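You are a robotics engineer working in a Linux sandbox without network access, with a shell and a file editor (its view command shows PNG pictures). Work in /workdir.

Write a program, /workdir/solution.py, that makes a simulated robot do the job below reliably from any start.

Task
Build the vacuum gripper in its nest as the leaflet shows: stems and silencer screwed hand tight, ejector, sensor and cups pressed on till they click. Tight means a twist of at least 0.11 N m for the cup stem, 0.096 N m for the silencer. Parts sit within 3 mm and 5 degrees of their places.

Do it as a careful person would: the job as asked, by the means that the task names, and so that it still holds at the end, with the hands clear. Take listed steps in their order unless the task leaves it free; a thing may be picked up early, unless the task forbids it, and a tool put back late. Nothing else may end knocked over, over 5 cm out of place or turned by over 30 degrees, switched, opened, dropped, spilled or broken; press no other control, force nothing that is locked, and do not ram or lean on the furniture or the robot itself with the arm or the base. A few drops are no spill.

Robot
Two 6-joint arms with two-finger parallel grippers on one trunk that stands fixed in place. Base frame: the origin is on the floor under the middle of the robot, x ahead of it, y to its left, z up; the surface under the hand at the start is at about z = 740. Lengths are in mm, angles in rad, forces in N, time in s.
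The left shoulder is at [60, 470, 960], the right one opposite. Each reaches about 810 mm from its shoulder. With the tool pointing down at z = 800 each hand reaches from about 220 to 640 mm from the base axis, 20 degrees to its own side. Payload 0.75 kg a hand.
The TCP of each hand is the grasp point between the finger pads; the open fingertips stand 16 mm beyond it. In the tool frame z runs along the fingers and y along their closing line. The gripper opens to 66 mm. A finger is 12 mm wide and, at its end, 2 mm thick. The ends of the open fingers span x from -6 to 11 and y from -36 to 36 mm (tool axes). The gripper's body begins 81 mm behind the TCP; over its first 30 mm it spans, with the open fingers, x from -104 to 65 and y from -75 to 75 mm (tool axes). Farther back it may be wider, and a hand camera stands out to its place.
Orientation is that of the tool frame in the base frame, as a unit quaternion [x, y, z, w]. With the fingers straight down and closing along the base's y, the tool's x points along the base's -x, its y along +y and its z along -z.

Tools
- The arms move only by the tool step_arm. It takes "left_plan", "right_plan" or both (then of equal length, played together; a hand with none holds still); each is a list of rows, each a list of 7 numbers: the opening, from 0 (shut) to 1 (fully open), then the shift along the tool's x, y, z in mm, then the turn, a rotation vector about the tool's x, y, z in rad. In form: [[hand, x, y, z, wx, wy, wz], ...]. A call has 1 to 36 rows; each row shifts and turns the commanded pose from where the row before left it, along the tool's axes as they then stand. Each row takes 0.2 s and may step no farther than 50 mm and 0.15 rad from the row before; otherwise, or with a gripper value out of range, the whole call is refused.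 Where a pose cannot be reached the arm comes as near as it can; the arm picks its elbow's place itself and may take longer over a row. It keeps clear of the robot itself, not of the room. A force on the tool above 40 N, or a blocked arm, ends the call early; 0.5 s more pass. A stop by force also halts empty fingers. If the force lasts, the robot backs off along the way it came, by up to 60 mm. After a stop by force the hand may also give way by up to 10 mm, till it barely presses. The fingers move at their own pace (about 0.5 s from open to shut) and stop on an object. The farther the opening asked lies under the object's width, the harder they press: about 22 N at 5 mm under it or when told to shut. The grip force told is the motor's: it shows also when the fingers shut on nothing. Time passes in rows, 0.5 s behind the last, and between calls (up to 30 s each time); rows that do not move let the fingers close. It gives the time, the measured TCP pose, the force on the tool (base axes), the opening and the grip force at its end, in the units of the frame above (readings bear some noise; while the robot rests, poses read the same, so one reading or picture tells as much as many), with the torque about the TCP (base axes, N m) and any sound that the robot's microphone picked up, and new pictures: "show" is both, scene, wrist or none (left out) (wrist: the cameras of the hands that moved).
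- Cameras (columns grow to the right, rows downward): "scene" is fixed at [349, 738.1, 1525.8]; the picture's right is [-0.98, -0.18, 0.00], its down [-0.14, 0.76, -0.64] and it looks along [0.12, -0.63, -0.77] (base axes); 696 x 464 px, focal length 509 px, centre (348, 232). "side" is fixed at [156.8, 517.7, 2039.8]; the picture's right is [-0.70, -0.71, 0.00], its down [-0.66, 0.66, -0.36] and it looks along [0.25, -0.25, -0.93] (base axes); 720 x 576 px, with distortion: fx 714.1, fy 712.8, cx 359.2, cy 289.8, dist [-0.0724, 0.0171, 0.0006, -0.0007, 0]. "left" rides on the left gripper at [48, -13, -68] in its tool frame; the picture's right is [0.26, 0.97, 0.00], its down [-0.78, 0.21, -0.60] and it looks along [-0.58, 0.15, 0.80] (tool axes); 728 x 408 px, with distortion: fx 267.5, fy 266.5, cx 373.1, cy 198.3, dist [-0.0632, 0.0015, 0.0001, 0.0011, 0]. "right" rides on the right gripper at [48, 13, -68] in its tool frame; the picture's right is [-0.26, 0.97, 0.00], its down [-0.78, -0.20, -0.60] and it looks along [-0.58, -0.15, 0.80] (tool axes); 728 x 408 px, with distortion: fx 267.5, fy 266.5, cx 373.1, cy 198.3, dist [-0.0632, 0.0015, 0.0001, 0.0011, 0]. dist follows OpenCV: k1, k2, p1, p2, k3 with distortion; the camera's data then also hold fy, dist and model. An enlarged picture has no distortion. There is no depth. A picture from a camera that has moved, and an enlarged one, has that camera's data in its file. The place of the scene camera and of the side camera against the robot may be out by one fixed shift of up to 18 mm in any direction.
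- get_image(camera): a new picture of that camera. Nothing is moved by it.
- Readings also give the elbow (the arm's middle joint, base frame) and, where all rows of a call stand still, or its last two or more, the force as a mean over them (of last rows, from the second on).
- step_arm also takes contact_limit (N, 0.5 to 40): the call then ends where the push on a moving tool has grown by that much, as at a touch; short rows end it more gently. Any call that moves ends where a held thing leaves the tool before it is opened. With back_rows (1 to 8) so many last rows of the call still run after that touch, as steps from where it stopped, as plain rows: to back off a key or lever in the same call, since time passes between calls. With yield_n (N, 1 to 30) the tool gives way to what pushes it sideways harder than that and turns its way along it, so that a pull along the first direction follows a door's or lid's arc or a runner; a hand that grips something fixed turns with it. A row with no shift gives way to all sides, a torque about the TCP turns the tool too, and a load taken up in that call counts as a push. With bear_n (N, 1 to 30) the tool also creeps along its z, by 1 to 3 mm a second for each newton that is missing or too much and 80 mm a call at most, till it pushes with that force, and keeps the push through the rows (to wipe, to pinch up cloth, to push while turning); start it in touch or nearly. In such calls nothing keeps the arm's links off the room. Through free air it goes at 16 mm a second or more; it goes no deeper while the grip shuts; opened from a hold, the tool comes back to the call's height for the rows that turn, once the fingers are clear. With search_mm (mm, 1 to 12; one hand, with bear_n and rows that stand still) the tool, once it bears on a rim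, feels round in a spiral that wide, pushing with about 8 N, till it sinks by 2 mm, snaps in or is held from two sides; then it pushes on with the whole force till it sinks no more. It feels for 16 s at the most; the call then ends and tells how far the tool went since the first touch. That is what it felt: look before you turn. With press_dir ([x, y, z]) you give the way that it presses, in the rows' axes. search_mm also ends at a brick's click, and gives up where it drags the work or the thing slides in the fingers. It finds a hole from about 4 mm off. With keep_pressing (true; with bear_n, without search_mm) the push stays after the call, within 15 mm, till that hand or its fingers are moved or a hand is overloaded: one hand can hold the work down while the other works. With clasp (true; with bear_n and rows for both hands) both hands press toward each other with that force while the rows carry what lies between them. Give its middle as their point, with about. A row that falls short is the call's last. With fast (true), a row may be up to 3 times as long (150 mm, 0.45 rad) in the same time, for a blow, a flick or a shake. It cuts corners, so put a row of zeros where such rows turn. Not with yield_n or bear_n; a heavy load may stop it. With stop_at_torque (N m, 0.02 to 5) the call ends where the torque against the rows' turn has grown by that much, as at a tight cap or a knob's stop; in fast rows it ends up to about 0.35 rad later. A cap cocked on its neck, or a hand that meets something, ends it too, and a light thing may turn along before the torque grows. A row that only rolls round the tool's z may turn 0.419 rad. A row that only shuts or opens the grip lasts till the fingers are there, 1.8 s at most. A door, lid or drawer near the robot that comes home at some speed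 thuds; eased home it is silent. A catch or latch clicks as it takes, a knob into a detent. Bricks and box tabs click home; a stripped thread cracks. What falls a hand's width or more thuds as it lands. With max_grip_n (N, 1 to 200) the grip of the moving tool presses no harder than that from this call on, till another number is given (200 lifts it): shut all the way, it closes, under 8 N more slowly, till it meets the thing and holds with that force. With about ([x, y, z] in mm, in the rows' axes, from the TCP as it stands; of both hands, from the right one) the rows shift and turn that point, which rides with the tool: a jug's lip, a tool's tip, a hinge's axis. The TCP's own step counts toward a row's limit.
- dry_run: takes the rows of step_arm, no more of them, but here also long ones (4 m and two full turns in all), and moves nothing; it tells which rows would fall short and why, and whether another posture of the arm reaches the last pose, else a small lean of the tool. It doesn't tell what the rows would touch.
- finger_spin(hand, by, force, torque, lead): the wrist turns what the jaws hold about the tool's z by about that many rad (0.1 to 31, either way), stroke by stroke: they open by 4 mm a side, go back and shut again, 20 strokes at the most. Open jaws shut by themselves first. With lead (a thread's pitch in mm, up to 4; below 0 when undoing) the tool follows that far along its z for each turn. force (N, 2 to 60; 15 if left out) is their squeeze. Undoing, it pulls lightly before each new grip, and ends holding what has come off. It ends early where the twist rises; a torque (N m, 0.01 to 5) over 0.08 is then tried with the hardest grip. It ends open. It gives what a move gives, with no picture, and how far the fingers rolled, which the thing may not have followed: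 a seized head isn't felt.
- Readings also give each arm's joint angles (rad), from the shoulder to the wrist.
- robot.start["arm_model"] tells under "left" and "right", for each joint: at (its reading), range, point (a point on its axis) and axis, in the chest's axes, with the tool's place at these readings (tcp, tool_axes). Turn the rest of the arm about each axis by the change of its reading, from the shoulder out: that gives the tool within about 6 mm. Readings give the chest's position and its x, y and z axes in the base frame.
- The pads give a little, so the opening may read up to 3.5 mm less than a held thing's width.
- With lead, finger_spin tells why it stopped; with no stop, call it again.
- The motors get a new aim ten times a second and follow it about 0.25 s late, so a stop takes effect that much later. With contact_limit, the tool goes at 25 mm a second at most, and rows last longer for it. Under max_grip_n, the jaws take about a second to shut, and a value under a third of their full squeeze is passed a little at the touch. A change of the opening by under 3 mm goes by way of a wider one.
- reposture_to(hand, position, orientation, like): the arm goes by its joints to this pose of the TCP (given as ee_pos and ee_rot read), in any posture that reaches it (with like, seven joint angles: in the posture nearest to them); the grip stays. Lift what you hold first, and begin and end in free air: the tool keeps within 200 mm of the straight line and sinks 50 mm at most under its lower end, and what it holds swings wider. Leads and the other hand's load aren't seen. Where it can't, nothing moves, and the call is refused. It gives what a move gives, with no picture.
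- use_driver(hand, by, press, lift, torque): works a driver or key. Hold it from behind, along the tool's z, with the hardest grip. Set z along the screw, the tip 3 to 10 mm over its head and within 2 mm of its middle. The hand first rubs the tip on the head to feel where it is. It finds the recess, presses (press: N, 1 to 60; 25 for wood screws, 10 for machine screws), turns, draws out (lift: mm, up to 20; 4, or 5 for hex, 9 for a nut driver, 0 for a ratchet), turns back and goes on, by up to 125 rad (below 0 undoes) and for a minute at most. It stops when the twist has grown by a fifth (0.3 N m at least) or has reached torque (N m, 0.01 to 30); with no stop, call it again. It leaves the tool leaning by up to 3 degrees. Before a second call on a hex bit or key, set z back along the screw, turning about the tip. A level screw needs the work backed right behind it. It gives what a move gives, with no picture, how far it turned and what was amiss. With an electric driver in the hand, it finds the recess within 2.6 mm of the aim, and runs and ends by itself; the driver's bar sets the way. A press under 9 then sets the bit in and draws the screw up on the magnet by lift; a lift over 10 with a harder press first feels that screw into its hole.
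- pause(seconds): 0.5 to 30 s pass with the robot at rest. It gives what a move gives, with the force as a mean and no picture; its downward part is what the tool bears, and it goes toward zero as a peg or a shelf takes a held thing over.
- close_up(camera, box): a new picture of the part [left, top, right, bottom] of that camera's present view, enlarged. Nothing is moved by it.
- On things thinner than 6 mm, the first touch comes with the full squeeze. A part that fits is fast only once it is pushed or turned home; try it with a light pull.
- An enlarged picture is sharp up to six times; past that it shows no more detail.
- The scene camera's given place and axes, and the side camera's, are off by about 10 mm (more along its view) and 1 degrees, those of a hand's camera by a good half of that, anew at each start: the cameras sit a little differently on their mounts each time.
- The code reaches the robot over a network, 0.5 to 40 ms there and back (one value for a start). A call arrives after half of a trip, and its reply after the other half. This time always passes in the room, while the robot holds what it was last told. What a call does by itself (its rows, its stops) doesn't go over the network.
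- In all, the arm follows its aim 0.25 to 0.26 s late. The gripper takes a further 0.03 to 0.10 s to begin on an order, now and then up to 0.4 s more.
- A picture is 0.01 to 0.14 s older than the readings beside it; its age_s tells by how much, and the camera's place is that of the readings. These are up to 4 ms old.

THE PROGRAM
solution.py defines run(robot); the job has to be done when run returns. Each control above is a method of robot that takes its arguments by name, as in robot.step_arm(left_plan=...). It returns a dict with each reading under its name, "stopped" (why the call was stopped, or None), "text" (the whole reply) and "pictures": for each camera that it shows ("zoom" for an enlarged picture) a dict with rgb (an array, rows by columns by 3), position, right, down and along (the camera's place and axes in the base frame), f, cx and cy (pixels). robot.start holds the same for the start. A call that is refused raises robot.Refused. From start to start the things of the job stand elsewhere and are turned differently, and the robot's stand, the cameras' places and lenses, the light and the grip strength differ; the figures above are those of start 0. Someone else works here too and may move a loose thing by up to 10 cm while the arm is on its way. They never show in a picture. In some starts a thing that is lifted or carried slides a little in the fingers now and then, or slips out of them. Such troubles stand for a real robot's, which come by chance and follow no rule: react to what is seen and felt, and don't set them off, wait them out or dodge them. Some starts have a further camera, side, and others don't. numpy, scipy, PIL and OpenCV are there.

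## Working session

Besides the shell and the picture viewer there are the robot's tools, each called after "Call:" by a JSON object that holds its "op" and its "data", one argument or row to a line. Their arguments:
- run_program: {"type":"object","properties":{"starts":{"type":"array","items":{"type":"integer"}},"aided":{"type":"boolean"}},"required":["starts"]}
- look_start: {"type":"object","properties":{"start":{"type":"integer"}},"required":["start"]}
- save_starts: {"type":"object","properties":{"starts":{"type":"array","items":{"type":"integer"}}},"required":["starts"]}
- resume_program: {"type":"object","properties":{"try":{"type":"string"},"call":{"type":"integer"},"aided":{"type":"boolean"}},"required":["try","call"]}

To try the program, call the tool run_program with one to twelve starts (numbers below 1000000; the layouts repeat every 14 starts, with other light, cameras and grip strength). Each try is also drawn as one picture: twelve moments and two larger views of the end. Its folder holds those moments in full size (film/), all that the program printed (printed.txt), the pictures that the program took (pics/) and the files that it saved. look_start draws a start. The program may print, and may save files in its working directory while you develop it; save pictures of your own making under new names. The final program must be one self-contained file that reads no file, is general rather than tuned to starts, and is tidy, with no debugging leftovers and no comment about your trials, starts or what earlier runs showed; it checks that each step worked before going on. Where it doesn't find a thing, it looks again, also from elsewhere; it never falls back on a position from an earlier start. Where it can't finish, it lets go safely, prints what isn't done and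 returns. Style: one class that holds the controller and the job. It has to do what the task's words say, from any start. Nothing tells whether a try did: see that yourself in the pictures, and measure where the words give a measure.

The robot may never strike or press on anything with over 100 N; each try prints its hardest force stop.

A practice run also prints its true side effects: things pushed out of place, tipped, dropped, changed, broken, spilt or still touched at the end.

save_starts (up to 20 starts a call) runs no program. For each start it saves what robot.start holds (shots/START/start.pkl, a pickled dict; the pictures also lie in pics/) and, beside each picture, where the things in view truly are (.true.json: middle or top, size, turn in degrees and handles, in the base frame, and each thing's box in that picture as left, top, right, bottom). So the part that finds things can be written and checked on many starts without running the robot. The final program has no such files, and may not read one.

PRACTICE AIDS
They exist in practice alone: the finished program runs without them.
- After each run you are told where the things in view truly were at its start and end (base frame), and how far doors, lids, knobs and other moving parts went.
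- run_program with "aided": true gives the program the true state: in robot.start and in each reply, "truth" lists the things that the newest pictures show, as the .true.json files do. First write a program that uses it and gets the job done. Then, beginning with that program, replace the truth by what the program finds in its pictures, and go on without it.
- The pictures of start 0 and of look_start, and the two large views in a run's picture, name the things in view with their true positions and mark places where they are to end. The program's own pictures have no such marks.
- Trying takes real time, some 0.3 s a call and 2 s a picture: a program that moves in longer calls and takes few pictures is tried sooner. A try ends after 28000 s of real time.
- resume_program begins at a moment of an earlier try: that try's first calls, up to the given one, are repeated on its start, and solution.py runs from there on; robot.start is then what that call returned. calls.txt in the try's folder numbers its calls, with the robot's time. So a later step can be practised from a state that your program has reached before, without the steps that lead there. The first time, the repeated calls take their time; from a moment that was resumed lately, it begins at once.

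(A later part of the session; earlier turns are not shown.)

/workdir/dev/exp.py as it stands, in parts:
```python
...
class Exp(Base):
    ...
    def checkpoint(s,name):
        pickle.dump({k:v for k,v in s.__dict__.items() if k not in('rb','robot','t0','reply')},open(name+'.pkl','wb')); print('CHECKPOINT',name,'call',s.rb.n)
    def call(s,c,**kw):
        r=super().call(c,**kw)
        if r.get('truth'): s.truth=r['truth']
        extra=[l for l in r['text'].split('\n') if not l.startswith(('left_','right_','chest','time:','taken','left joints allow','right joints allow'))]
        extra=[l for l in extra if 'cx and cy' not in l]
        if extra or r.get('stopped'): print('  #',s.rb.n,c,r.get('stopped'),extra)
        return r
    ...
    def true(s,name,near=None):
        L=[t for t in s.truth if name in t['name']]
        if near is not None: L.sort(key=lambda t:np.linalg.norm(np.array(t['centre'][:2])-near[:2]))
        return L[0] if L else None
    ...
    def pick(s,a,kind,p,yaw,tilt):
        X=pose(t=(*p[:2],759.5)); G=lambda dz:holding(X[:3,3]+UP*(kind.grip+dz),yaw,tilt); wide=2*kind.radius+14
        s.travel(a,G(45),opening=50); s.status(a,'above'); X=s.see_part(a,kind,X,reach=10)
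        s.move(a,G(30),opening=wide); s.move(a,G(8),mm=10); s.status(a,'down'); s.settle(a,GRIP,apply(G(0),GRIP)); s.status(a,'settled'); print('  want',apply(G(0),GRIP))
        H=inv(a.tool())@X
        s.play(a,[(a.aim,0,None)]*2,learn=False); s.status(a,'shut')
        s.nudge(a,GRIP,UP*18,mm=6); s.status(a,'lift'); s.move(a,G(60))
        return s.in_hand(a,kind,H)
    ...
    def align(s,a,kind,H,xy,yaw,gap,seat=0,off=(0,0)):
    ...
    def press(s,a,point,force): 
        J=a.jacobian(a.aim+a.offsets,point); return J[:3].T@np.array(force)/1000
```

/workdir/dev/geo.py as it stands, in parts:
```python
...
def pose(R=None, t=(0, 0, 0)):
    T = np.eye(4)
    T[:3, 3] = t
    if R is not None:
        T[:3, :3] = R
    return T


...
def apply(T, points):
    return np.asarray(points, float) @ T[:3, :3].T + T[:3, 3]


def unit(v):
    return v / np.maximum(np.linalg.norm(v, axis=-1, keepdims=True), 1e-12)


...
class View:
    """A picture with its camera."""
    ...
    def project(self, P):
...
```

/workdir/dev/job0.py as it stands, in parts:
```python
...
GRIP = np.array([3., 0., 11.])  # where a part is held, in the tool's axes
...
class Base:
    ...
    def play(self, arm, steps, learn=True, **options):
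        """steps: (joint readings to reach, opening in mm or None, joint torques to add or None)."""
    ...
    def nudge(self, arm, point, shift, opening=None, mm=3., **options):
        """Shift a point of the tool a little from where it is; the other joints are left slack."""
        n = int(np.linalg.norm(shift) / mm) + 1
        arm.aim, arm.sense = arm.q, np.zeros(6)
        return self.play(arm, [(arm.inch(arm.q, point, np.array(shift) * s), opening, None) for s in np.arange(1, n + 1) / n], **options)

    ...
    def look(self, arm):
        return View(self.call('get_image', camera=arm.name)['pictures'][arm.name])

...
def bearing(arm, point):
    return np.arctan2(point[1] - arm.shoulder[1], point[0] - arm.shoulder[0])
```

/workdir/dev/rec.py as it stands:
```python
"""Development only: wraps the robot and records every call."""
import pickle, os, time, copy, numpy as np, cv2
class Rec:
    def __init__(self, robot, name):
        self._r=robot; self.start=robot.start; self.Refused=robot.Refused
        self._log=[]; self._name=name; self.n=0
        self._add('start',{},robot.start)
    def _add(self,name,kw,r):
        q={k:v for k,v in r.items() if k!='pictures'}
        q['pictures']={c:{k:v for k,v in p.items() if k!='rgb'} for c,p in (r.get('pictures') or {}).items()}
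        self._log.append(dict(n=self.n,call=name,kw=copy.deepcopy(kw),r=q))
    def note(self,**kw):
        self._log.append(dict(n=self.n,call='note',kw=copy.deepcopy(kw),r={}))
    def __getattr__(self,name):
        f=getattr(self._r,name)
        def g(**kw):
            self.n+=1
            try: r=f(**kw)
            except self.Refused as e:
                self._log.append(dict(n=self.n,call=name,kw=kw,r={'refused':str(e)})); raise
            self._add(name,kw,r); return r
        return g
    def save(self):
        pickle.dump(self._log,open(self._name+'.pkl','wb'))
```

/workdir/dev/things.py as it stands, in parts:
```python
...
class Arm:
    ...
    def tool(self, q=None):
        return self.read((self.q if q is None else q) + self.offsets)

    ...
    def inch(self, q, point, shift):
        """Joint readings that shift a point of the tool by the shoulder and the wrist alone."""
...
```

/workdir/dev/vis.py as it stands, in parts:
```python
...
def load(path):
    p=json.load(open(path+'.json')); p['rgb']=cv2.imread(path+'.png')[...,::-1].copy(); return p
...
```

```bash
cd /workdir; cat dev/job0.py; cat dev/exp.py; cat solution.py
```

```text
from things import *

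GRIP = np.array([3., 0., 11.])  # where a part is held, in the tool's axes
CLEAR_Z = 895.


class Base:
    def __init__(self, robot):
        self.robot = robot
        self.left, self.right = Arm('left', robot.start), Arm('right', robot.start)
        self.reply = robot.start

    # ---------------------------------------------------------------- controls
    def call(self, control, **arguments):
        reply = getattr(self.robot, control)(**arguments)
        if 'left_ee_pos' in reply:
            self.reply = reply
            self.left.update(reply)
            self.right.update(reply)
        return reply

    def jump(self, arm, q):
        """Go by the joints; this also makes the arm's command known again."""
        arm.told = q - arm.slack(q)[0]
        T = arm.read(arm.told)
        self.call('reposture_to', hand=arm.name, position=T[:3, 3].tolist(),
                  orientation=Rotation.from_matrix(T[:3, :3]).as_quat().tolist(), like=np.insert(q, 2, 0).tolist())
        arm.aim, arm.sense = arm.q, np.zeros(6)

    def play(self, arm, steps, learn=True, **options):
        """steps: (joint readings to reach, opening in mm or None, joint torques to add or None)."""
        rows, before = [], arm.q
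        T, stride = arm.read(arm.told), 3 if options.get('fast') else 1
        for q, opening, torque in steps:
            arm.opening = arm.opening if opening is None else opening
            arm.sense, arm.aim = np.clip(arm.sense + (q - arm.aim) / .0015, -1, 1), q
            middle, half = arm.slack(q)
            told = q - middle + arm.sense * half + (0 if torque is None else torque / arm.STIFFNESS)
            ahead = [told]
            while ahead:
                U = arm.read(ahead[-1])
                d = untwist(inv(T) @ U)
                if np.linalg.norm(d[:3]) > 49.5 * stride or np.linalg.norm(d[3:]) > .149 * stride:
                    ahead.append((arm.told + ahead[-1]) / 2)
                else:
                    rows.append([float(np.clip(arm.opening / 66, 0, 1)), *d.tolist()])
                    T, arm.told = U, ahead.pop()
        show = options.pop('show', None)
        for k in range(0, len(rows), 36):
            extra = dict(show=show) if show and k + 36 >= len(rows) else {}
            reply = self.call('step_arm', **{arm.name + '_plan': rows[k:k + 36]}, **options, **extra)
            if reply['stopped']:
                arm.aim, arm.sense = arm.q, np.zeros(6)
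                arm.told = arm.q - arm.slack(arm.q)[0]
                return reply
        if learn:
            slid = (abs(arm.q - before) > .006) * np.clip(arm.q - arm.aim, -.008, .008)
            arm.trim += .3 * slid * np.array([arm.sense > .99, arm.sense < -.99])
        return reply

    def line(self, arm, start, goal, mm=40., rad=.13):
        """Joint readings along a straight way of the tool."""
        turn, shift = rotvec(goal[:3, :3] @ start[:3, :3].T), goal[:3, 3] - start[:3, 3]
        n = int(max(np.linalg.norm(shift) / mm, np.linalg.norm(turn) / rad)) + 1
        return [arm.solve(pose(rot(turn * s) @ start[:3, :3], start[:3, 3] + shift * s)) for s in np.arange(1, n + 1) / n]

    def route(self, arm, goal, clear=CLEAR_Z):
        """Up, over by the joints, and down."""
        start = arm.tool(arm.aim)
        up, over = [raised(T, max(0, clear - apply(T, GRIP)[2])) for T in (start, goal)]
        qs = self.line(arm, start, up) if up[2, 3] > start[2, 3] else []
        a, b = arm.solve(up), arm.solve(over)
        n = int(max(np.linalg.norm(up[:3, 3] - over[:3, 3]) / 42, np.linalg.norm(rotvec(up[:3, :3] @ over[:3, :3].T)) / .125, abs(a - b).max() / .2)) + 1
        for q in np.linspace(a, b, n + 1)[1:]:
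            T = arm.tool(q)
            qs.append(arm.solve(raised(T, max(0, clear - apply(T, GRIP)[2]))))
        return qs + (self.line(arm, over, goal, 25) if over[2, 3] > goal[2, 3] else [])

    def travel(self, arm, goal, opening=None, **options):
        return self.play(arm, [(q, opening, None) for q in self.route(arm, goal)], **options)

    def move(self, arm, goal, opening=None, mm=20., **options):
        return self.play(arm, [(q, opening, None) for q in self.line(arm, arm.tool(arm.aim), goal, mm, .08)], **options)

    def nudge(self, arm, point, shift, opening=None, mm=3., **options):
        """Shift a point of the tool a little from where it is; the other joints are left slack."""
        n = int(np.linalg.norm(shift) / mm) + 1
        arm.aim, arm.sense = arm.q, np.zeros(6)
        return self.play(arm, [(arm.inch(arm.q, point, np.array(shift) * s), opening, None) for s in np.arange(1, n + 1) / n], **options)

    def settle(self, arm, point, goal, within=.6, tries=3):
        for _ in range(tries):
            miss = goal - apply(arm.tool(), point)
            if np.hypot(*miss[:2]) < within and abs(miss[2]) < 2 * within:
                break
            self.nudge(arm, point, miss, learn=False)

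    # ---------------------------------------------------------------- looking
    def look(self, arm):
        return View(self.call('get_image', camera=arm.name)['pictures'][arm.name])

    def zoom(self, arm, points, margin=8):
        """An enlarged picture that holds these points (camera axes)."""
        wide = arm.lens
        u = wide.project(points)
        box = np.clip(np.r_[u.min(0) - margin, u.max(0) + margin], 0, np.r_[wide.size, wide.size])
        return View(self.call('close_up', camera=arm.name, box=[int(x) for x in box])['pictures']['zoom'])

    def own_blockers(self, arm):
        return placed(fingers(arm.width) + knuckles(arm.width), inv(arm.mount))

    def see_fingers(self, arm, view):
        fit = Fit(view, fingers(arm.width), inv(arm.mount), 'dark', 14, sigmas(6, .7), step=.7)
        if fit.share > .75:
            close = self.zoom(arm, apply(fit.T, [(x, y, z) for x, z in((8, 16), (-10, -6)) for y in (-40, 40)]))
            fine = Fit(close, fingers(arm.width), fit.T, 'dark', 1, sigmas(6, .7), step=.5)
            fit = fine if fine.share > .75 else fit
            arm.mount, arm.finger_fit = inv(fit.T), (fit.T, root_of(fit.weight, sigmas(.15, .1)))
        return fit

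    def see_frame(self, arm, view, reach=5., doubt=sigmas(4, 1), blockers=(), keep=True):
        fit = Fit(view, FRAME, inv(arm.camera()) @ arm.frame, 'blue', reach, doubt, self.own_blockers(arm) + list(blockers))
        if keep and fit.share > .7:
            arm.sights.append((arm.q, fit.T, root_of(fit.weight, sigmas(.6, .15))))
        return fit


def holding(point, yaw, tilt):
    """The tool's pose with its grip at a point."""
    R = facing(yaw, tilt)
    return pose(R, point - R @ GRIP)


def bearing(arm, point):
    return np.arctan2(point[1] - arm.shoulder[1], point[0] - arm.shoulder[0])
"""development helpers"""
import pickle,time
from job0 import *
from rec import Rec
from t1 import draw
np.set_printoptions(precision=2,suppress=True,linewidth=200)
def d6(T): x=untwist(T); return np.r_[x[:3],x[3:]/DEG]
class Exp(Base):
    def __init__(s,robot,state=None):
        s.rb=Rec(robot,'log'); s.t0=time.time(); s.truth={}; s.k=0; s.robot=s.rb; s.reply=robot.start
        if not state: super().__init__(s.rb)
        s.first=robot.start
        if state:
            d=pickle.load(open(state,'rb')); s.__dict__.update(d); s.rb.start=s.first; s.left.update(robot.start); s.right.update(robot.start)
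    def checkpoint(s,name):
        pickle.dump({k:v for k,v in s.__dict__.items() if k not in('rb','robot','t0','reply')},open(name+'.pkl','wb')); print('CHECKPOINT',name,'call',s.rb.n)
    def call(s,c,**kw):
        r=super().call(c,**kw)
        if r.get('truth'): s.truth=r['truth']
        extra=[l for l in r['text'].split('\n') if not l.startswith(('left_','right_','chest','time:','taken','left joints allow','right joints allow'))]
        extra=[l for l in extra if 'cx and cy' not in l]
        if extra or r.get('stopped'): print('  #',s.rb.n,c,r.get('stopped'),extra)
        return r
    def show(s,v,items,name,k=1,blockers=()):
        im=None
        for sh,T in items: im=draw(v,sh,T,im,k=k,blockers=blockers)
        s.k+=1; cv2.imwrite('o%02d_%s.png'%(s.k,name),im)
    def status(s,a,tag=''):
        r=s.reply; print(tag,'#%d t=%.0f'%(s.rb.n,r['time']),'grip',apply(a.tool(),GRIP),'dq',((a.q-a.aim)*1e3).round(1),'w',a.width,a.squeeze,'F',r[a.name+'_ft_force'],r[a.name+'_torque'])
    def true(s,name,near=None):
        L=[t for t in s.truth if name in t['name']]
        if near is not None: L.sort(key=lambda t:np.linalg.norm(np.array(t['centre'][:2])-near[:2]))
        return L[0] if L else None
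    def view(s,r,a): return View(r['pictures'][a.name])
    def calib(s,a,c):
        a.frame=pose(t=(*c[:2],794.))
        for k,(dx,dy,z,dyaw,tl) in enumerate([(-110,60,960,0,0),(-50,70,870,40,12),(-40,-20,880,-45,25),(10,-50,880,5,35)] if a is s.left else [(-150,-160,930,0,10),(-130,-100,890,35,30),(-110,-130,900,-30,30)]):
            p=np.array([c[0]+dx,c[1]+dy,z]); 
            while a.solve(holding(p,bearing(a,p)+dyaw*DEG,tl*DEG)) is None or a.solve(holding(p,bearing(a,p)+dyaw*DEG,tl*DEG))[2]<.6: p[:2]-=unit(p[:2]-a.shoulder[:2])*10
            G=holding(p,bearing(a,p)+dyaw*DEG,tl*DEG)
            if k==0:
                s.jump(a,a.solve(G)); v=s.look(a); f=s.see_fingers(a,v); print('fingers',f.share,d6(a.mount@inv(a.drawn_mount)))
                best=max((Fit(v,FRAME,inv(a.camera())@shifted(a.frame,(x,y,0)),'blue',25,sigmas(20,4),s.own_blockers(a)) for x in(-20,20) for y in(-20,20)),key=lambda f:f.count)
                a.sights.append((a.q,best.T,root_of(best.weight,sigmas(.6,.15)))); f=best
            else:
                v=s.view(s.travel(a,G,show='wrist'),a); s.status(a); f=s.see_frame(a,v,12,sigmas(10,3))
            print('frame',f.share,f.count,d6(inv(a.frame)@a.camera()@f.T)); a.calibrate(); print('  ',a.offsets/DEG,d6(a.frame),d6(inv(a.frame)@a.camera()@f.T))
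    def fit_part(s,v,kind,T,doubt,bl,reach=5):
        F=[Fit(v,kind.shapes,T@pose(rot(UP*y*DEG)),kind.colour,r,doubt,bl,step=.7,coloured=kind.coloured,search=True) for y in((0,20,40) if kind is SILENCER else (0,)) for r in ((reach,) if kind is SILENCER else (reach,0))]
        return max(F,key=lambda f:f.merit)
    def box(s,a,T,r=20): return s.zoom(a,apply(T,[(x,y,z) for x in(-r,r) for y in(-r,r) for z in(-6,36)]))
    def see_part(s,a,kind,X,reach=8,tilt=.3,name=''):
        T=inv(a.camera())@X; v=s.box(a,T,kind.radius+reach+2); f=s.fit_part(v,kind,T,sigmas((8,8,3),(tilt,tilt,15)),s.own_blockers(a),reach)
        s.show(v,[(kind.shapes,f.T)],kind.name+name); print(' see %.2f %.2f'%(f.score,f.merit),d6(inv(X)@a.camera()@f.T)); return a.camera()@f.T
    def in_hand(s,a,kind,H,doubt=sigmas(3,(5,5,15))):
        T=inv(a.mount)@H; v=s.box(a,T)
        f=s.fit_part(v,kind,T,doubt,s.own_blockers(a)); s.show(v,[(kind.shapes,f.T)],'held',blockers=s.own_blockers(a))
        print(' in hand %.2f %.2f'%(f.score,f.merit),d6(inv(H)@a.mount@f.T)); return a.mount@f.T
    def pick(s,a,kind,p,yaw,tilt):
        X=pose(t=(*p[:2],759.5)); G=lambda dz:holding(X[:3,3]+UP*(kind.grip+dz),yaw,tilt); wide=2*kind.radius+14
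        s.travel(a,G(45),opening=50); s.status(a,'above'); X=s.see_part(a,kind,X,reach=10)
        s.move(a,G(30),opening=wide); s.move(a,G(8),mm=10); s.status(a,'down'); s.settle(a,GRIP,apply(G(0),GRIP)); s.status(a,'settled'); print('  want',apply(G(0),GRIP))
        H=inv(a.tool())@X
        s.play(a,[(a.aim,0,None)]*2,learn=False); s.status(a,'shut')
        s.nudge(a,GRIP,UP*18,mm=6); s.status(a,'lift'); s.move(a,G(60))
        return s.in_hand(a,kind,H)
    def sight(s,a,kind,H,xy,seat=0):
        v=s.look(a); bl=placed(kind.shapes,inv(a.mount)@H)
        f=s.see_frame(a,v,blockers=bl); F=a.camera()@f.T; d=d6(inv(a.frame)@F); a.frame=F
        P=inv(F)@a.tool()@H; t=s.true(kind.name,F[:3,3]+[*xy,0]); print(' frame %.2f'%f.share,d[:3],'tip',apply(P,(0,0,-kind.spigot))-[*xy,seat],P[:2,2]/DEG, t and (t['centre'],t['yaw'],t['tilt'],t['foot_top_z']))
    def align(s,a,kind,H,xy,yaw,gap,seat=0,off=(0,0)):
        def goal(gap):
            P=pose(t=apply(a.frame,(*xy,seat+kind.spigot+gap))); T=P@inv(H); now=np.arctan2(T[1,1],T[0,1])-np.pi/2
            return turned(T,P[:3,3],UP*(yaw-now))
        tip=apply(H,(0,0,-kind.spigot))
        s.travel(a,goal(gap+10))
        for k in range(2):
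            s.sight(a,kind,H,xy,seat); s.settle(a,tip,apply(a.frame,(*np.add(xy,off),seat+gap))); s.status(a,'hover')
        s.sight(a,kind,H,xy,seat); return tip
    def press(s,a,point,force): 
        J=a.jacobian(a.aim+a.offsets,point); return J[:3].T@np.array(force)/1000
import sys; sys.path.insert(0,'/workdir/dev')
from exp import *
def run(robot):
  d=pickle.load(open('/workdir/runs/013_start0/down.pkl','rb')); a=d['left']; H=d['H']
  try:
    P=a.tool()@H; axis=P[:3,3].copy(); T0=a.tool(); q0=a.q.copy()
    def at(ang,dz):
        q=a.solve(raised(turned(T0,axis,-UP*ang),dz)); q[5]+=2*np.pi*np.round((q0[5]-ang-q[5])/(2*np.pi)); return q
    def arc(a0,a1,z0,z1,opening,force,step=.42):
        n=int(abs(a1-a0)/step)+1; S=[]
        for s in np.arange(1,n+1)/n:
            q=at(a0+(a1-a0)*s,z0+(z1-z0)*s); S.append((q,opening,a.jacobian(q+a.offsets,axis)[2]*-force/1000))
        return S
    def tell(tag,look=True):
        if look: e.look(a)
        t=e.true('silencer') if look else None; r=e.reply
        print(tag,'#%d t=%.0f'%(e.rb.n,r['time']),'z %.1f'%(a.tool()[2,3]-T0[2,3]),'dq',((a.q-a.aim)*1e3).round(0),'lag6 %.1f'%((a.q-a.told)[5]*1e3),'w',a.width,a.squeeze,'F',r['left_ft_force'],r['left_torque'][2],t and (t['centre'],t['yaw'],t['tilt'],t['foot_top_z']))
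    def back(ang,to,z):
        e.play(a,[(a.aim,28,None)]*2+arc(ang,to,z+1,z+1,28,0),fast=True,learn=False); tell('back',False)
        e.settle(a,GRIP,apply(a.tool(at(to,z)),GRIP),.8); e.play(a,[(a.aim,0,None)],learn=False); tell('shut',False)
    e=Exp(robot,'/workdir/runs/015_start0/tight.pkl'); a=e.left
    z=-4.; total=0; ang=-2.4
    e.play(a,arc(2.4,ang,35,35,30,0),fast=True); e.play(a,[(at(ang,z+d),None,None) for d in (25,15,8,4)]); back(ang,ang,z); e.checkpoint('near')
    for k in range(14):
        d=.2; e.play(a,arc(ang,ang+d,z,z,0,3,.1),learn=False); ang+=d; total+=d; tell('slow %.1f'%total)
    for k in range(3): e.call('pause',seconds=1.); tell('pause',False)
    e.play(a,[(a.aim,30,None)]*2); e.nudge(a,GRIP,UP*40,mm=10); tell('up'); e.checkpoint('tight')
  finally: e.rb.save(); print(time.time()-e.t0)
```

```bash
cd /workdir; cat dev/rec.py dev/pd.py dev/t1.py dev/mont.py; ls runs/016_start0 runs/013_start0; cat runs/013_start0/printed.txt | head -80; python3 -c "
import json;d=json.load(open('shots/0/pics/000_scene.true.json')) if 0 else None
"; ls shots/0 shots/0/pics; cat shots/0/pics/*scene.true.json | head -c 3000
```

```text
"""Development only: wraps the robot and records every call."""
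import pickle, os, time, copy, numpy as np, cv2
class Rec:
    def __init__(self, robot, name):
        self._r=robot; self.start=robot.start; self.Refused=robot.Refused
        self._log=[]; self._name=name; self.n=0
        self._add('start',{},robot.start)
    def _add(self,name,kw,r):
        q={k:v for k,v in r.items() if k!='pictures'}
        q['pictures']={c:{k:v for k,v in p.items() if k!='rgb'} for c,p in (r.get('pictures') or {}).items()}
        self._log.append(dict(n=self.n,call=name,kw=copy.deepcopy(kw),r=q))
    def note(self,**kw):
        self._log.append(dict(n=self.n,call='note',kw=copy.deepcopy(kw),r={}))
    def __getattr__(self,name):
        f=getattr(self._r,name)
        def g(**kw):
            self.n+=1
            try: r=f(**kw)
            except self.Refused as e:
                self._log.append(dict(n=self.n,call=name,kw=kw,r={'refused':str(e)})); raise
            self._add(name,kw,r); return r
        return g
    def save(self):
        pickle.dump(self._log,open(self._name+'.pkl','wb'))
"""part pictures with the notes beside them"""
import pickle,glob,json,cv2,sys; sys.path.insert(0,'/workdir/dev')
from exp import *
KINDS={k.name:k for k in (SILENCER,EJECTOR,SENSOR,STEM,CUP)}
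def pics(run):
    L=pickle.load(open(f'/workdir/runs/{run}/log.pkl','rb')); F=[(f,json.load(open(f))) for f in sorted(glob.glob(f'/workdir/runs/{run}/pics/*.json')) if 'true' not in f]
    j=0
    for e in L:
        e['views']={}
        for c,p in (e['r'].get('pictures') or {}).items():
            for k in range(j,len(F)):
                f,d=F[k]
                if f.endswith(c+'.json') and np.allclose(d['position'],p['position'],atol=.11) and abs(d['cx']-p['cx'])<.1:
                    q=dict(p); q['rgb']=cv2.imread(f[:-4]+'png')[...,::-1]; e['views'][c]=View(q); e['file']=f; j=k+(e['call']!='start'); break
    return L
def samples(runs):
    for run in runs:
        last={}
        for e in pics(run):
            last.update(e['views'])
            if e['call']=='note': yield run,e['n'],e['kw'],dict(last)
import sys,time,pickle,json; sys.path.insert(0,'dev')
from things import *
from mont import mont
np.set_printoptions(precision=2,suppress=True,linewidth=200)
def draw(v,shapes,T,im=None,col=(0,255,255),k=1,blockers=()):
    if im is None: im=cv2.resize(v.rgb.astype(np.uint8)[...,::-1],None,fx=k,fy=k,interpolation=cv2.INTER_CUBIC)
    P=apply(T,outline(shapes,inv(T)[:3,3],1.)[0])
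    for u in v.project(P[v.shows(P,blockers)]): cv2.circle(im,tuple(np.round((u+.5)*k-.5).astype(int)),0,col,-1)
    return im
if __name__=='__main__':
  I=[]
  for i in range(14):
    s=pickle.load(open(f'shots/{i}/start.pkl','rb'))
    for h in('left','right'):
        a=Arm(h,s); q=a.solve(a.tool()); assert abs(q-a.q).max()<.003,(q,a.q)
        v=View(s['pictures'][h]); sh=fingers(a.width); t=time.time()
        f=Fit(v,sh,inv(a.mount),'dark',14,sigmas(6,.7),step=.7)
        print(i,h,untwist(inv(f.T)@inv(a.mount))[:3],np.degrees(untwist(inv(f.T)@inv(a.mount))[3:]),'%.2f %d %.2f'%(f.share,f.count,time.time()-t))
        if i<3:
            im=draw(v,sh,f.T); g=np.stack(np.meshgrid(np.arange(0,728,5),np.arange(0,408,5)),-1).reshape(-1,2)
            for u in g[~v.shows(v.rays(g)*300,placed(sh+knuckles(a.width),f.T),-1)]: im[u[1],u[0]]=(0,0,255)
            I.append(im)
  mont(I,'view/m.png',2)
import sys,cv2,numpy as np,os
def mont(I,out,cols=2,w=None,labels=None):
    I=[cv2.imread(x) if isinstance(x,str) else x for x in I]
    w=w or max(i.shape[1] for i in I)
    I=[cv2.resize(i,(w,int(i.shape[0]*w/i.shape[1])),interpolation=cv2.INTER_AREA) for i in I]
    if labels:
        for i,l in zip(I,labels): cv2.putText(i,l,(4,14),0,0.45,(0,255,255),1,cv2.LINE_AA)
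    rows=[]
    for k in range(0,len(I),cols):
        L=I[k:k+cols]; h=max(i.shape[0] for i in L); r=np.zeros((h,w*cols,3),np.uint8)
        for j,i in enumerate(L): r[:i.shape[0],j*w:(j+1)*w]=i
        rows.append(r)
    cv2.imwrite(out,np.vstack(rows))
if __name__=='__main__':
    cols=int(sys.argv[1]); w=int(sys.argv[2]); f=sys.argv[3:]
    mont(f,'/workdir/view/m.png',cols,w,[os.path.basename(x)[:-4] for x in f])
runs/013_start0:
aligned.pkl
cal.pkl
calls.txt
down.pkl
film
film.png
log.pkl
o01_silencer.png
o02_held.png
o03_held.png
picked.pkl
pics
printed.txt
solution.py

runs/016_start0:
calls.txt
film
film.png
log.pkl
near.pkl
pics
printed.txt
solution.py
tight.pkl
fingers 0.9138755980861244 [ 7.65  4.9  -5.79 -0.47 -0.23 -0.55]
frame 0.9848101265822785 740 [13.04  0.3   4.28 -0.4  -2.51  2.93]
   [ 0.03 -0.32  0.43  1.16  2.04 -0.03] [519.55 153.57 793.21   0.     0.     3.03] [ 0.02 -0.01 -0.05 -0.02 -0.05 -0.  ]
 #5 t=7 grip [473.29 220.45 868.72] dq [-0.3  1.5  1.6  1.3  0.1 -0.1] w 65.9 0.1 F [-0.3, -1.2, 3.2] [0.09, 0.19, 0.07]
frame 0.9696969696969697 673 [-0.87 -6.33  1.27 -0.68 -0.26 -0.15]
   [-0.08 -0.13 -0.08  1.29  2.49 -3.46] [515.95 146.02 794.28   0.     0.    -0.24] [-0.17 -0.19 -0.06  0.02 -0.01 -0.  ]
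 #6 t=10 grip [484.75 130.7  879.35] dq [-1.8  4.4 -6.9 -4.1  7.   2.4] w 65.9 0.1 F [0.7, -0.8, 3.3] [0.15, 0.08, -0.1]
frame 0.9948717948717949 423 [-1.92 -0.58 -0.91  0.08  0.43 -0.07]
   [-0.02 -0.77  0.53  1.35  2.35 -4.03] [512.99 145.85 796.23   0.     0.    -0.83] [-0.16 -0.1  -0.1   0.1   0.04  0.04]
 #7 t=13 grip [533.16  99.77 879.06] dq [ 2.3  1.   0.5 -6.9  1.8  7.3] w 65.9 0.0 F [1.6, -0.6, 3.2] [0.06, 0.17, 0.06]
frame 0.8838709677419355 230 [ 0.81  1.73  1.85 -0.2   0.21 -0.24]
   [ 0.   -0.27 -0.03  1.38  2.39 -3.83] [514.96 144.73 795.39   0.     0.    -0.6 ] [ 0.07  1.08  1.16 -0.31  0.26 -0.25]
CHECKPOINT cal call 7
above #8 t=16 grip [532.38 378.19 817.39] dq [-3.9 -0.2  0.7  1.3  0.3  0.7] w 49.9 0.1 F [0.7, -0.5, 3.4] [0.07, 0.13, 0.0]
 see 0.76 3.03 [-0.14  1.5   0.62  0.19 -0.01 -6.09]
down #11 t=19 grip [532.09 377.66 780.51] dq [-0.7  1.   0.4  3.9 -1.4  3.8] w 32.0 0.0 F [0.1, 0.0, 3.0] [0.09, 0.16, 0.0]
settled #13 t=21 grip [532.23 377.49 773.3 ] dq [ 0.1 -0.4  0.1  3.  -0.2 -0. ] w 32.0 0.1 F [0.4, 0.7, -1.1] [0.02, -0.21, -0.04]
  want [532.24 378.06 773.12]
shut #14 t=22 grip [531.61 377.6  773.13] dq [ 0.2 -0.3  0.5  2.6  1.9  0.1] w 16.6 22.2 F [6.2, -1.3, 0.8] [0.01, 0.23, 0.03]
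lift #15 t=24 grip [531.24 377.48 790.8 ] dq [-0.3  0.7 -0.1  1.9  1.2  0. ] w 16.6 21.8 F [5.3, -0.6, -4.9] [-0.06, -0.19, 0.02]
 in hand 0.76 3.55 [ 0.87 -0.38  0.83  0.04 -0.08  0.54]
CHECKPOINT picked call 17
 frame 0.95 [ 0.43 -0.49  1.39] tip [-3.62 -2.51  9.22] [ 0.04 -0.07] ([520.0, 147.0, 821.0], -131.0, 0, [802.0, 840.0])
hover #22 t=31 grip [515.1  143.64 819.82] dq [-0.  -1.  -0.5  1.4 -3.1  0. ] w 16.6 22.4 F [10.0, -7.1, -3.2] [0.05, 0.15, 0.01]
 frame 0.92 [0.21 0.11 0.27] tip [ 0.46 -0.94  3.43] [-0.82 -0.45] ([524.0, 148.0, 815.0], -131.0, 1, [797.0, 834.0])
hover #24 t=32 grip [514.8  144.81 819.53] dq [ 0.2 -1.3  2.  -2.2 -1.4  1.8] w 16.6 21.6 F [-5.0, 3.2, -0.5] [-0.12, -0.18, -0.03]
 frame 0.98 [-0.92  0.62 -0.02] tip [ 1.05 -0.28  3.16] [-0.99 -0.74] ([524.0, 150.0, 815.0], -131.0, 1, [796.0, 834.0])
CHECKPOINT aligned call 25
down #26 t=33 grip [514.9  144.42 816.15] dq [ 0.3  0.6  0.2  0.4 -2.   0.2] w 16.6 21.9 F [-2.5, 1.6, 2.5] [0.14, 0.15, -0.03]
 frame 0.95 [ 0.59 -0.71 -0.17] tip [ 0.56  0.03 -0.06] [-0.76 -0.86] ([525.0, 149.0, 812.0], -131.0, 1, [793.0, 831.0])
down #28 t=34 grip [515.88 143.87 815.19] dq [ 0.1 -3.3  0.6  0.3 -5.   0.2] w 16.5 22.0 F [0.6, 0.8, 2.4] [0.11, 0.14, -0.01]
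 frame 0.93 [ 0.58 -0.25  0.19] tip [ 1.05 -0.32 -1.2 ] [-0.96 -0.58] ([525.0, 149.0, 811.0], -135.0, 2, [792.0, 830.0])
down #30 t=35 grip [515.67 144.18 813.88] dq [-0.5 -7.9  3.7  1.3 -4.1 -0.1] w 16.5 21.9 F [3.2, -2.2, 8.7] [0.09, 0.37, 0.03]
 frame 0.92 [ 0.08 -0.12 -0.16] tip [ 0.73  0.1  -2.35] [-0.93 -0.56] ([524.0, 150.0, 810.0], -136.0, 0, [791.0, 828.0])
down #32 t=35 grip [515.78 144.17 813.79] dq [ -0.5 -13.1   3.7   1.1  -0.7   1.9] w 16.5 22.4 F [0.0, -1.7, 12.4] [0.13, 0.38, 0.05]
 frame 0.92 [ 0.11  0.   -0.08] tip [ 0.75  0.09 -2.36] [-0.96 -0.54] ([524.0, 150.0, 810.0], -136.0, 0, [791.0, 828.0])
 in hand 0.77 3.06 [-0.76 -0.27  0.13 -0.92  0.27 -4.95]
 frame 0.94 [-0.01  0.03  0.  ] tip [-0.1   0.29 -2.25] [-0.15 -0.07] ([524.0, 150.0, 810.0], -136.0, 0, [791.0, 828.0])
CHECKPOINT down call 35
61.35501718521118
shots/0:
pics
start.pkl

shots/0/pics:
000_left.json
000_left.png
000_left.true.json
000_right.json
000_right.png
000_right.true.json
000_scene.json
000_scene.png
000_scene.true.json
000_side.json
000_side.png
000_side.true.json
{"time_s": 0.0, "things": [{"name": "silencer", "centre": [539.0, 382.0, 770.0], "size": [21.0, 18.0, 37.0], "yaw": -95.0, "tilt": 0, "foot_top_z": [751.0, 788.0], "box": [274, 336, 288, 354]}, {"name": "ejector cartridge", "centre": [544.0, 436.0, 764.0], "size": [22.0, 22.0, 37.0], "yaw": -95.0, "tilt": 0, "foot_top_z": [745.0, 782.0], "box": [261, 365, 277, 385]}, {"name": "vacuum sensor", "centre": [535.0, 329.0, 766.0], "size": [18.0, 18.0, 37.0], "yaw": -95.0, "tilt": 0, "foot_top_z": [747.0, 784.0], "box": [285, 308, 297, 325]}, {"name": "cup stem", "centre": [414.0, 479.0, 771.0], "size": [22.0, 22.0, 41.0], "yaw": -101.0, "tilt": 0, "foot_top_z": [750.0, 791.0], "box": [338, 407, 353, 425]}, {"name": "cup stem",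 "centre": [404.0, 432.0, 771.0], "size": [22.0, 22.0, 41.0], "yaw": -101.0, "tilt": 0, "foot_top_z": [750.0, 791.0], "box": [350, 379, 364, 396]}, {"name": "cup stem", "centre": [395.0, 385.0, 771.0], "size": [22.0, 22.0, 41.0], "yaw": -101.0, "tilt": 0, "foot_top_z": [750.0, 791.0], "box": [361, 352, 375, 369]}, {"name": "cup stem", "centre": [385.0, 337.0, 771.0], "size": [22.0, 22.0, 41.0], "yaw": -101.0, "tilt": 0, "foot_top_z": [750.0, 791.0], "box": [371, 327, 384, 344]}, {"name": "suction cup", "centre": [479.0, -10.0, 773.0], "size": [36.0, 36.0, 30.0], "yaw": -76.0, "tilt": 0, "foot_top_z": [758.0, 787.0], "box": [348, 170, 365, 189]}, {"name": "suction cup", "centre": [495.0, -74.0, 773.0], "size": [36.0, 36.0, 30.0], "yaw": -76.0, "tilt": 0, "foot_top_z": [758.0, 787.0], "box": [346, 149, 362, 167]}, {"name": "suction cup", "centre": [510.0, -138.0, 773.0], "size": [36.0, 36.0, 30.0], "yaw": -76.0, "tilt": 0, "foot_top_z": [758.0, 787.0], "box": [344, 130, 360, 148]}, {"name": "suction cup", "centre": [526.0, -202.0, 773.0], "size": [36.0, 36.0, 30.0], "yaw": -76.0, "tilt": 0, "foot_top_z": [758.0, 787.0], "box": [342, 112, 358, 129]}, {"name": "cup holder", "centre": [502.0, -106.0, 752.0], "size": [264.0, 42.0, 24.0], "yaw": -76.0, "tilt": 0, "foot_top_z": [740.0, 764.0], "box": [341, 118, 367, 203]}, {"name": "gripper frame", "centre": [524.0, 150.0, 771.0], "size": [186.0, 128.0, 46.0], "yaw": -90.0, "tilt": 0, "foot_top_z": [748.0, 794.0], "box": [273, 191, 360, 279]}, {"name": "stem holder", "centre": [399.0, 408.0, 749.0], "size": [192.0, 42.0, 18.0], "yaw": -101.0, "tilt": 0, "foot_top_z": [740.0, 758.0], "box": [327, 323, 394, 442]}, {"name": "fittings holder", "centre": [539.0, 382.0, 749.0], "size": [162.0, 42.0, 18.0], "yaw": -95.0, "tilt": 0, "foot_top_z":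 [740.0, 758.0], "box": [252, 305, 309, 402]}]}
```

View /workdir/start0/pics/000_scene.png

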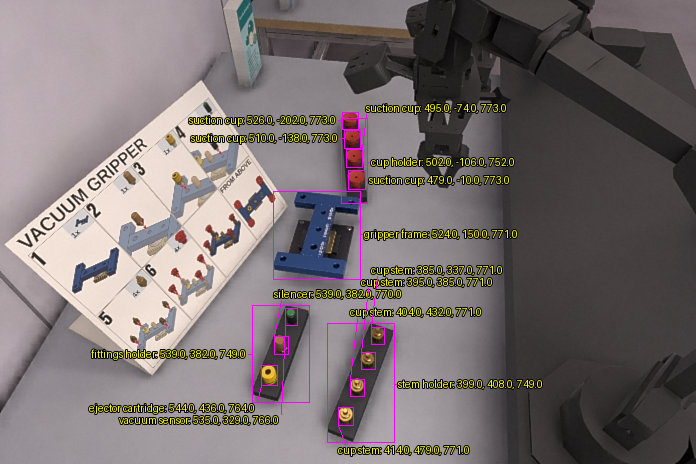

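```bash
cd /workdir; cat > solution.py <<'EOF'
import sys; sys.path.insert(0,'/workdir/dev')
from exp import *
def run(robot):
  try:
    e=Exp(robot,'/workdir/runs/016_start0/tight.pkl'); a=e.left
    def T0(name): return np.array([t for t in e.T0 if name in t['name']][0]['centre'])+[-7,-4,0]
    def tell(tag,name,z0):
        e.look(a); t=e.true(name); r=e.reply
        print(tag,'#%d t=%.0f'%(e.rb.n,r['time']),'z %.1f'%(a.tool()[2,3]-z0),'dq',((a.q-a.aim)*1e3).round(0),'w',a.width,a.squeeze,'F',r['left_ft_force'],t and (t['centre'],t['yaw'],t['tilt'],t['foot_top_z']))
    for kind,xy in((EJECTOR,(0,43)),(SENSOR,(0,-43))):
        p=T0(kind.name)
        H=e.pick(a,kind,p,bearing(a,p),0); e.checkpoint(kind.name+'_picked')
        hole=apply(a.frame,(*xy,0))
        tip=e.align(a,kind,H,xy,bearing(a,hole),3); e.H=H; e.tip=tip; e.checkpoint(kind.name+'_aligned')
        z0=a.tool()[2,3]
        for k in range(3):
            e.nudge(a,tip,-UP*3,learn=False); tell('down',kind.name,z0)
        for F in (3,6,10,14,18,22,26,30):
            q=a.inch(a.q,tip,-UP*1.); a.aim=a.q; a.sense=np.zeros(6)
            r=e.play(a,[(q,None,e.press(a,apply(a.tool(),tip),(0,0,-F)))]*2,learn=False); tell('press %d'%F,kind.name,z0)
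            if 'click' in r['text']: break
        e.play(a,[(a.q,None,None)]*2,learn=False); e.play(a,[(a.aim,2*kind.radius+12,None)]*2,learn=False); e.nudge(a,GRIP,UP*40,mm=10); tell('up',kind.name,z0)
        e.checkpoint(kind.name+'_done')
  finally: e.rb.save(); print(time.time()-e.t0)
EOF
```

```text
(no output)
```

Call:
{"op": "resume_program", "data": {
  "try": "016_start0",
  "call": 139,
  "aided": true
}}

```text
start 0: the program crashed; ended at 176 s after 54 calls; force stops 1, the hardest at 43 N; side effects: vg sensor is still touched; picture: runs/017_start0/film.png
truly, at the start (base frame, mm): silencer middle [539.0, 382.0, 770.0], turned -95.0 degrees; ejector cartridge middle [544.0, 436.0, 764.0], turned -95.0 degrees; vacuum sensor middle [535.0, 329.0, 766.0], turned -95.0 degrees; cup stem middle [414.0, 479.0, 771.0], turned -101.0 degrees; cup stem middle [404.0, 432.0, 771.0], turned -101.0 degrees; cup stem middle [395.0, 385.0, 771.0], turned -101.0 degrees; cup stem middle [385.0, 337.0, 771.0], turned -101.0 degrees; suction cup middle [479.0, -10.0, 773.0], turned -76.0 degrees; suction cup middle [495.0, -74.0, 773.0], turned -76.0 degrees; suction cup middle [510.0, -138.0, 773.0], turned -76.0 degrees; suction cup middle [526.0, -202.0, 773.0], turned -76.0 degrees; cup holder middle [502.0, -106.0, 752.0], turned -76.0 degrees; gripper frame middle [524.0, 150.0, 771.0], turned -90.0 degrees; stem holder middle [399.0, 408.0, 749.0], turned -101.0 degrees; fittings holder middle [539.0, 382.0, 749.0], turned -95.0 degrees
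truly, at the end (base frame, mm): silencer middle [524.0, 150.0, 806.0], turned -136.0 degrees; ejector cartridge middle [525.0, 193.0, 799.0], turned -124.0 degrees; vacuum sensor middle [536.0, 329.0, 825.0], turned -95.0 degrees; cup stem middle [414.0, 479.0, 771.0], turned -101.0 degrees; cup stem middle [404.0, 432.0, 771.0], turned -101.0 degrees; cup stem middle [395.0, 385.0, 771.0], turned -101.0 degrees; cup stem middle [385.0, 337.0, 771.0], turned -101.0 degrees; suction cup middle [479.0, -10.0, 773.0], turned -76.0 degrees; suction cup middle [495.0, -74.0, 773.0], turned -76.0 degrees; suction cup middle [510.0, -138.0, 773.0], turned -76.0 degrees; suction cup middle [526.0, -202.0, 773.0], turned -76.0 degrees; fittings holder middle [539.0, 383.0, 749.0], turned -95.0 degrees; stem holder middle [399.0, 408.0, 749.0], turned -101.0 degrees; gripper frame middle [524.0, 150.0, 771.0], turned -91.0 degrees; leaflet middle [768.0, 229.0, 873.0], turned -108.0 degrees; cup holder middle [502.0, -106.0, 752.0], turned -76.0 degrees
, 0, [781.0, 818.0])
CHECKPOINT ejector_done call 44
  # 45 step_arm None ['stops so far: 1, the hardest at 43 N']
above #45 t=168 grip [528.33 324.96 814.25] dq [ 1.7  7.1 -4.8 -5.4  1.5 10. ] w 49.8 0.1 F [1.6, 0.2, 1.4] [0.08, 0.14, 0.0]
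 see 0.79 2.43 [-1.05 -1.26  0.58  0.03 -0.03 -0.04]
  # 47 step_arm None ['stops so far: 1, the hardest at 43 N']
  # 48 step_arm None ['stops so far: 1, the hardest at 43 N']
down #48 t=171 grip [526.39 323.94 778.54] dq [ 1.6  2.8  0.5 -5.2 -0.5 10. ] w 31.7 0.1 F [1.0, 0.2, 2.5] [0.12, 0.18, -0.06]
  # 49 step_arm None ['stops so far: 1, the hardest at 43 N']
  # 50 step_arm None ['stops so far: 1, the hardest at 43 N']
settled #50 t=173 grip [527.26 324.07 771.61] dq [-0.3  1.1 -0.3 -1.4 -1.4 -1.1] w 31.7 0.1 F [2.8, -0.9, -4.6] [0.04, -0.09, -0.04]
  want [526.95 323.74 772.08]
  # 51 step_arm None ['stops so far: 1, the hardest at 43 N']
shut #51 t=174 grip [526.81 324.06 771.92] dq [-0.4  0.7 -0.8 -0.5  1.8 -1.3] w 16.6 21.9 F [0.7, -0.1, -1.1] [-0.09, -0.18, 0.0]
  # 52 step_arm None ['stops so far: 1, the hardest at 43 N']
lift #52 t=175 grip [527.14 324.68 787.76] dq [ 0.1  4.8 -0.8 -4.1 -3.1  0.6] w 16.6 21.7 F [5.3, -2.2, -5.3] [-0.11, -0.16, 0.01]
  # 53 step_arm None ['stops so far: 1, the hardest at 43 N']
 in hand 0.88 3.67 [ 0.63  0.36  1.    0.34 -0.12 -0.  ]
CHECKPOINT sensor_picked call 54
73.0666515827179
Traceback (most recent call last):
  File "solution.py", line 14, in run
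    tip=e.align(a,kind,H,xy,bearing(a,hole),3); e.H=H; e.tip=tip; e.checkpoint(kind.name+'_aligned')
  File "/workdir/dev/exp.py", line 76, in align
    s.travel(a,goal(gap+10))
    ~~~~~~~~^^^^^^^^^^^^^^^^
  File "/workdir/dev/job0.py", line 80, in travel
    return self.play(arm, [(q, opening, None) for q in self.route(arm, goal)], **options)
                                                       ~~~~~~~~~~^^^^^^^^^^^
  File "/workdir/dev/job0.py", line 73, in route
    n = int(max(np.linalg.norm(up[:3, 3] - over[:3, 3]) / 42, np.linalg.norm(rotvec(up[:3, :3] @ over[:3, :3].T)) / .125, abs(a - b).max() / .2)) + 1
                                                                                                                              ~~^~~
TypeError: unsupported operand type(s) for -: 'float' and 'NoneType'
```

```bash
cd /workdir; grep -v "stops so far: 1, the hardest at 43 N'\]$" runs/017_start0/printed.txt | head -60 | cut -c1-260; grep -n "click\|force" runs/017_start0/printed.txt | head | cut -c1-400
```

```text
above #1 t=135 grip [536.92 433.12 816.59] dq [-4.  -1.4 -1.6  3.9  4.4 -0.6] w 50.6 0.0 F [1.3, 0.5, 2.5] [0.07, 0.16, -0.04]
 see 0.80 4.87 [ 0.03 -0.18  0.74  0.18  0.06 -0.72]
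down #4 t=138 grip [537.68 431.78 779.34] dq [-1.3 -0.8  1.   3.  -4.4 -1.3] w 36.5 0.1 F [0.6, 0.3, 3.7] [0.02, 0.16, -0.03]
settled #6 t=140 grip [536.79 431.47 770.6 ] dq [-0.2  1.4 -0.1  2.6 -0.1  0.5] w 36.5 0.1 F [0.8, 0.1, -2.7] [0.08, 0.1, -0.01]
  want [537.03 431.82 771.24]
shut #7 t=141 grip [537.78 431.51 771.08] dq [ 0.5  1.7 -2.7  0.  -0.3  3.8] w 20.6 22.7 F [1.7, -0.3, 0.7] [-0.04, 0.17, 0.03]
lift #8 t=143 grip [537.26 431.5  788.18] dq [-0.1  3.9 -3.9  0.5  6.2  0.4] w 20.6 22.3 F [2.4, -0.1, -5.7] [-0.05, -0.2, 0.01]
 in hand 0.87 4.84 [-0.31 -0.25  0.15  0.13  0.16 -0.01]
CHECKPOINT ejector_picked call 10
 frame 0.97 [-0.58  0.23 -0.42] tip [-2.2  -4.53 13.21] [-0.19  0.59] ([523.0, 188.0, 825.0], -123.0, 0, [807.0, 844.0])
hover #14 t=150 grip [516.44 186.98 822.97] dq [-0.4  2.2 -4.1 -0.7  6.   1.4] w 20.6 22.0 F [8.2, -5.4, -3.5] [0.05, 0.2, 0.03]
 frame 0.97 [ 0.44 -0.19  1.26] tip [-0.63  0.72  1.8 ] [ 0.02 -1.1 ] ([525.0, 192.0, 815.0], -124.0, 1, [796.0, 834.0])
hover #17 t=151 grip [517.18 186.12 824.24] dq [-0.4 -3.5  6.3  1.  -8.3 -0.4] w 20.6 21.9 F [0.8, -1.5, 1.5] [0.06, 0.16, -0.01]
 frame 0.98 [-0.58  0.45 -1.08] tip [ 0.93 -0.71  4.17] [-0.66 -0.73] ([526.0, 191.0, 817.0], -124.0, 1, [798.0, 835.0])
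CHECKPOINT ejector_aligned call 18
down #20 t=152 z -5.1 dq [ 1.  4. -1. -0.  4.  0.] w 20.6 22.0 F [-9.2, 5.6, 1.0] ([524.0, 192.0, 811.0], -124.0, 1, [793.0, 830.0])
down #22 t=153 z -6.8 dq [-1. -3.  2.  0. -2. -0.] w 20.6 21.7 F [-4.2, 3.0, 3.7] ([525.0, 192.0, 810.0], -124.0, 2, [791.0, 829.0])
down #24 t=154 z -8.1 dq [ 1. -2. -2. -0.  4.  0.] w 20.6 22.4 F [-7.0, 5.0, 5.2] ([525.0, 192.0, 808.0], -124.0, 2, [789.0, 827.0])
press 3 #26 t=155 z -10.4 dq [-1. -0.  5.  0. -7. -0.] w 20.6 21.6 F [-0.9, 0.5, 6.1] ([525.0, 192.0, 806.0], -124.0, 2, [787.0, 825.0])
press 6 #28 t=156 z -12.1 dq [ 0.  2. -2.  0.  1.  2.] w 20.6 21.9 F [-1.0, 1.0, 11.0] ([525.0, 192.0, 805.0], -124.0, 2, [786.0, 824.0])
press 10 #30 t=157 z -13.4 dq [-1. -1.  3. -0. -4.  1.] w 20.6 22.0 F [0.7, 1.4, 14.7] ([525.0, 192.0, 803.0], -124.0, 2, [784.0, 822.0])
  # 31 step_arm None ['heard: snap']
press 14 #32 t=158 z -17.1 dq [-0.  4.  2. -0. -5.  0.] w 20.6 21.7 F [-2.7, 2.0, 17.5] ([525.0, 192.0, 800.0], -124.0, 2, [781.0, 819.0])
press 18 #34 t=159 z -18.8 dq [-0.  2. -1. -0.  0. -0.] w 20.6 22.0 F [-7.2, 5.6, 22.7] ([525.0, 193.0, 799.0], -124.0, 0, [781.0, 818.0])
press 22 #36 t=160 z -21.2 dq [-3.  2.  0.  6. -2. -0.] w 20.6 21.5 F [0.8, -0.1, 25.9] ([525.0, 193.0, 799.0], -124.0, 0, [781.0, 818.0])
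press 26 #38 t=161 z -22.6 dq [ 0.  0.  1.  1. -2. -0.] w 20.8 21.9 F [-8.3, 6.5, 28.6] ([525.0, 193.0, 799.0], -124.0, 0, [781.0, 818.0])
  # 39 step_arm stopped in row 2 (left hand): the force on the tool passed its limit at 43 N (the readings are from after the stop); the commanded pose is now the measured one ['stops so far: 1, the hardest at 43 N', 'stopped in row 2 (left hand): the force on
press 30 #40 t=162 z -21.8 dq [0. 0. 0. 0. 0. 0.] w 20.6 22.0 F [-4.3, 2.9, 2.2] ([525.0, 193.0, 799.0], -124.0, 0, [781.0, 818.0])
up #44 t=165 z 13.7 dq [ 0. 11. -5. -3.  4.  1.] w 34.7 0.1 F [6.6, -4.7, -3.8] ([525.0, 193.0, 799.0], -124.0, 0, [781.0, 818.0])
CHECKPOINT ejector_done call 44
above #45 t=168 grip [528.33 324.96 814.25] dq [ 1.7  7.1 -4.8 -5.4  1.5 10. ] w 49.8 0.1 F [1.6, 0.2, 1.4] [0.08, 0.14, 0.0]
 see 0.79 2.43 [-1.05 -1.26  0.58  0.03 -0.03 -0.04]
down #48 t=171 grip [526.39 323.94 778.54] dq [ 1.6  2.8  0.5 -5.2 -0.5 10. ] w 31.7 0.1 F [1.0, 0.2, 2.5] [0.12, 0.18, -0.06]
settled #50 t=173 grip [527.26 324.07 771.61] dq [-0.3  1.1 -0.3 -1.4 -1.4 -1.1] w 31.7 0.1 F [2.8, -0.9, -4.6] [0.04, -0.09, -0.04]
  want [526.95 323.74 772.08]
shut #51 t=174 grip [526.81 324.06 771.92] dq [-0.4  0.7 -0.8 -0.5  1.8 -1.3] w 16.6 21.9 F [0.7, -0.1, -1.1] [-0.09, -0.18, 0.0]
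lift #52 t=175 grip [527.14 324.68 787.76] dq [ 0.1  4.8 -0.8 -4.1 -3.1  0.6] w 16.6 21.7 F [5.3, -2.2, -5.3] [-0.11, -0.16, 0.01]
 in hand 0.88 3.67 [ 0.63  0.36  1.    0.34 -0.12 -0.  ]
CHECKPOINT sensor_picked call 54
73.0666515827179
Traceback (most recent call last):
  File "solution.py", line 14, in run
    tip=e.align(a,kind,H,xy,bearing(a,hole),3); e.H=H; e.tip=tip; e.checkpoint(kind.name+'_aligned')
  File "/workdir/dev/exp.py", line 76, in align
    s.travel(a,goal(gap+10))
    ~~~~~~~~^^^^^^^^^^^^^^^^
  File "/workdir/dev/job0.py", line 80, in travel
    return self.play(arm, [(q, opening, None) for q in self.route(arm, goal)], **options)
                                                       ~~~~~~~~~~^^^^^^^^^^^
  File "/workdir/dev/job0.py", line 73, in route
    n = int(max(np.linalg.norm(up[:3, 3] - over[:3, 3]) / 42, np.linalg.norm(rotvec(up[:3, :3] @ over[:3, :3].T)) / .125, abs(a - b).max() / .2)) + 1
                                                                                                                              ~~^~~
TypeError: unsupported operand type(s) for -: 'float' and 'NoneType'
27:  # 39 step_arm stopped in row 2 (left hand): the force on the tool passed its limit at 43 N (the readings are from after the stop); the commanded pose is now the measured one ['stops so far: 1, the hardest at 43 N', 'stopped in row 2 (left hand): the force on the tool passed its limit at 43 N (the readings are from after the stop); the commanded pose is now the measured one']
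```

```bash
cd /workdir; tail -15 runs/017_start0/calls.txt | cut -c1-150; cat > solution.py <<'EOF'
import sys; sys.path.insert(0,'/workdir/dev')
from exp import *
def run(robot):
  try:
    e=Exp(robot); a=e.left
    sc=View(robot.start['pictures']['scene'])
    # hand held broadside and edge-on to the scene camera
    p=np.array([420.,430,1080]); d=unit(p-sc.place[:3,3])
    for k,(yaw,tilt) in enumerate([(0,80),(0,80),(0,80)]):
        z=unit(np.cross(d,UP)); z*=np.sign(z[0]); u=np.cross(z,d)
        x={0:u,1:-d,2:-u}[k]
        R=np.c_[x,np.cross(z,x),z]
        T=pose(R,p+z*70)
        e.call('reposture_to',hand='left',position=T[:3,3].tolist(),orientation=Rotation.from_matrix(R).as_quat().tolist())
        u=sc.project(apply(inv(sc.place),apply(a.tool(),[(0,0,-70)])))[0]
        r=e.call('close_up',camera='scene',box=[int(u[0]-130),int(u[1]-130),int(u[0]+130),int(u[1]+130)])
        pickle.dump((r['pictures']['zoom'],a.tool(),a.width),open('hand%d.pkl'%k,'wb'))
  finally: e.rb.save(); print(time.time()-e.t0)
EOF
```

```text
179 161.8 s get_image
180 162.7 s step_arm
181 163.6 s step_arm
182 165.1 s step_arm
183 165.1 s get_image
184 167.7 s step_arm
185 167.7 s close_up
186 169.8 s step_arm
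187 171.0 s step_arm
188 172.1 s step_arm
189 172.8 s step_arm
190 173.9 s step_arm
191 175.2 s step_arm
192 176.3 s step_arm
193 176.3 s close_up
```

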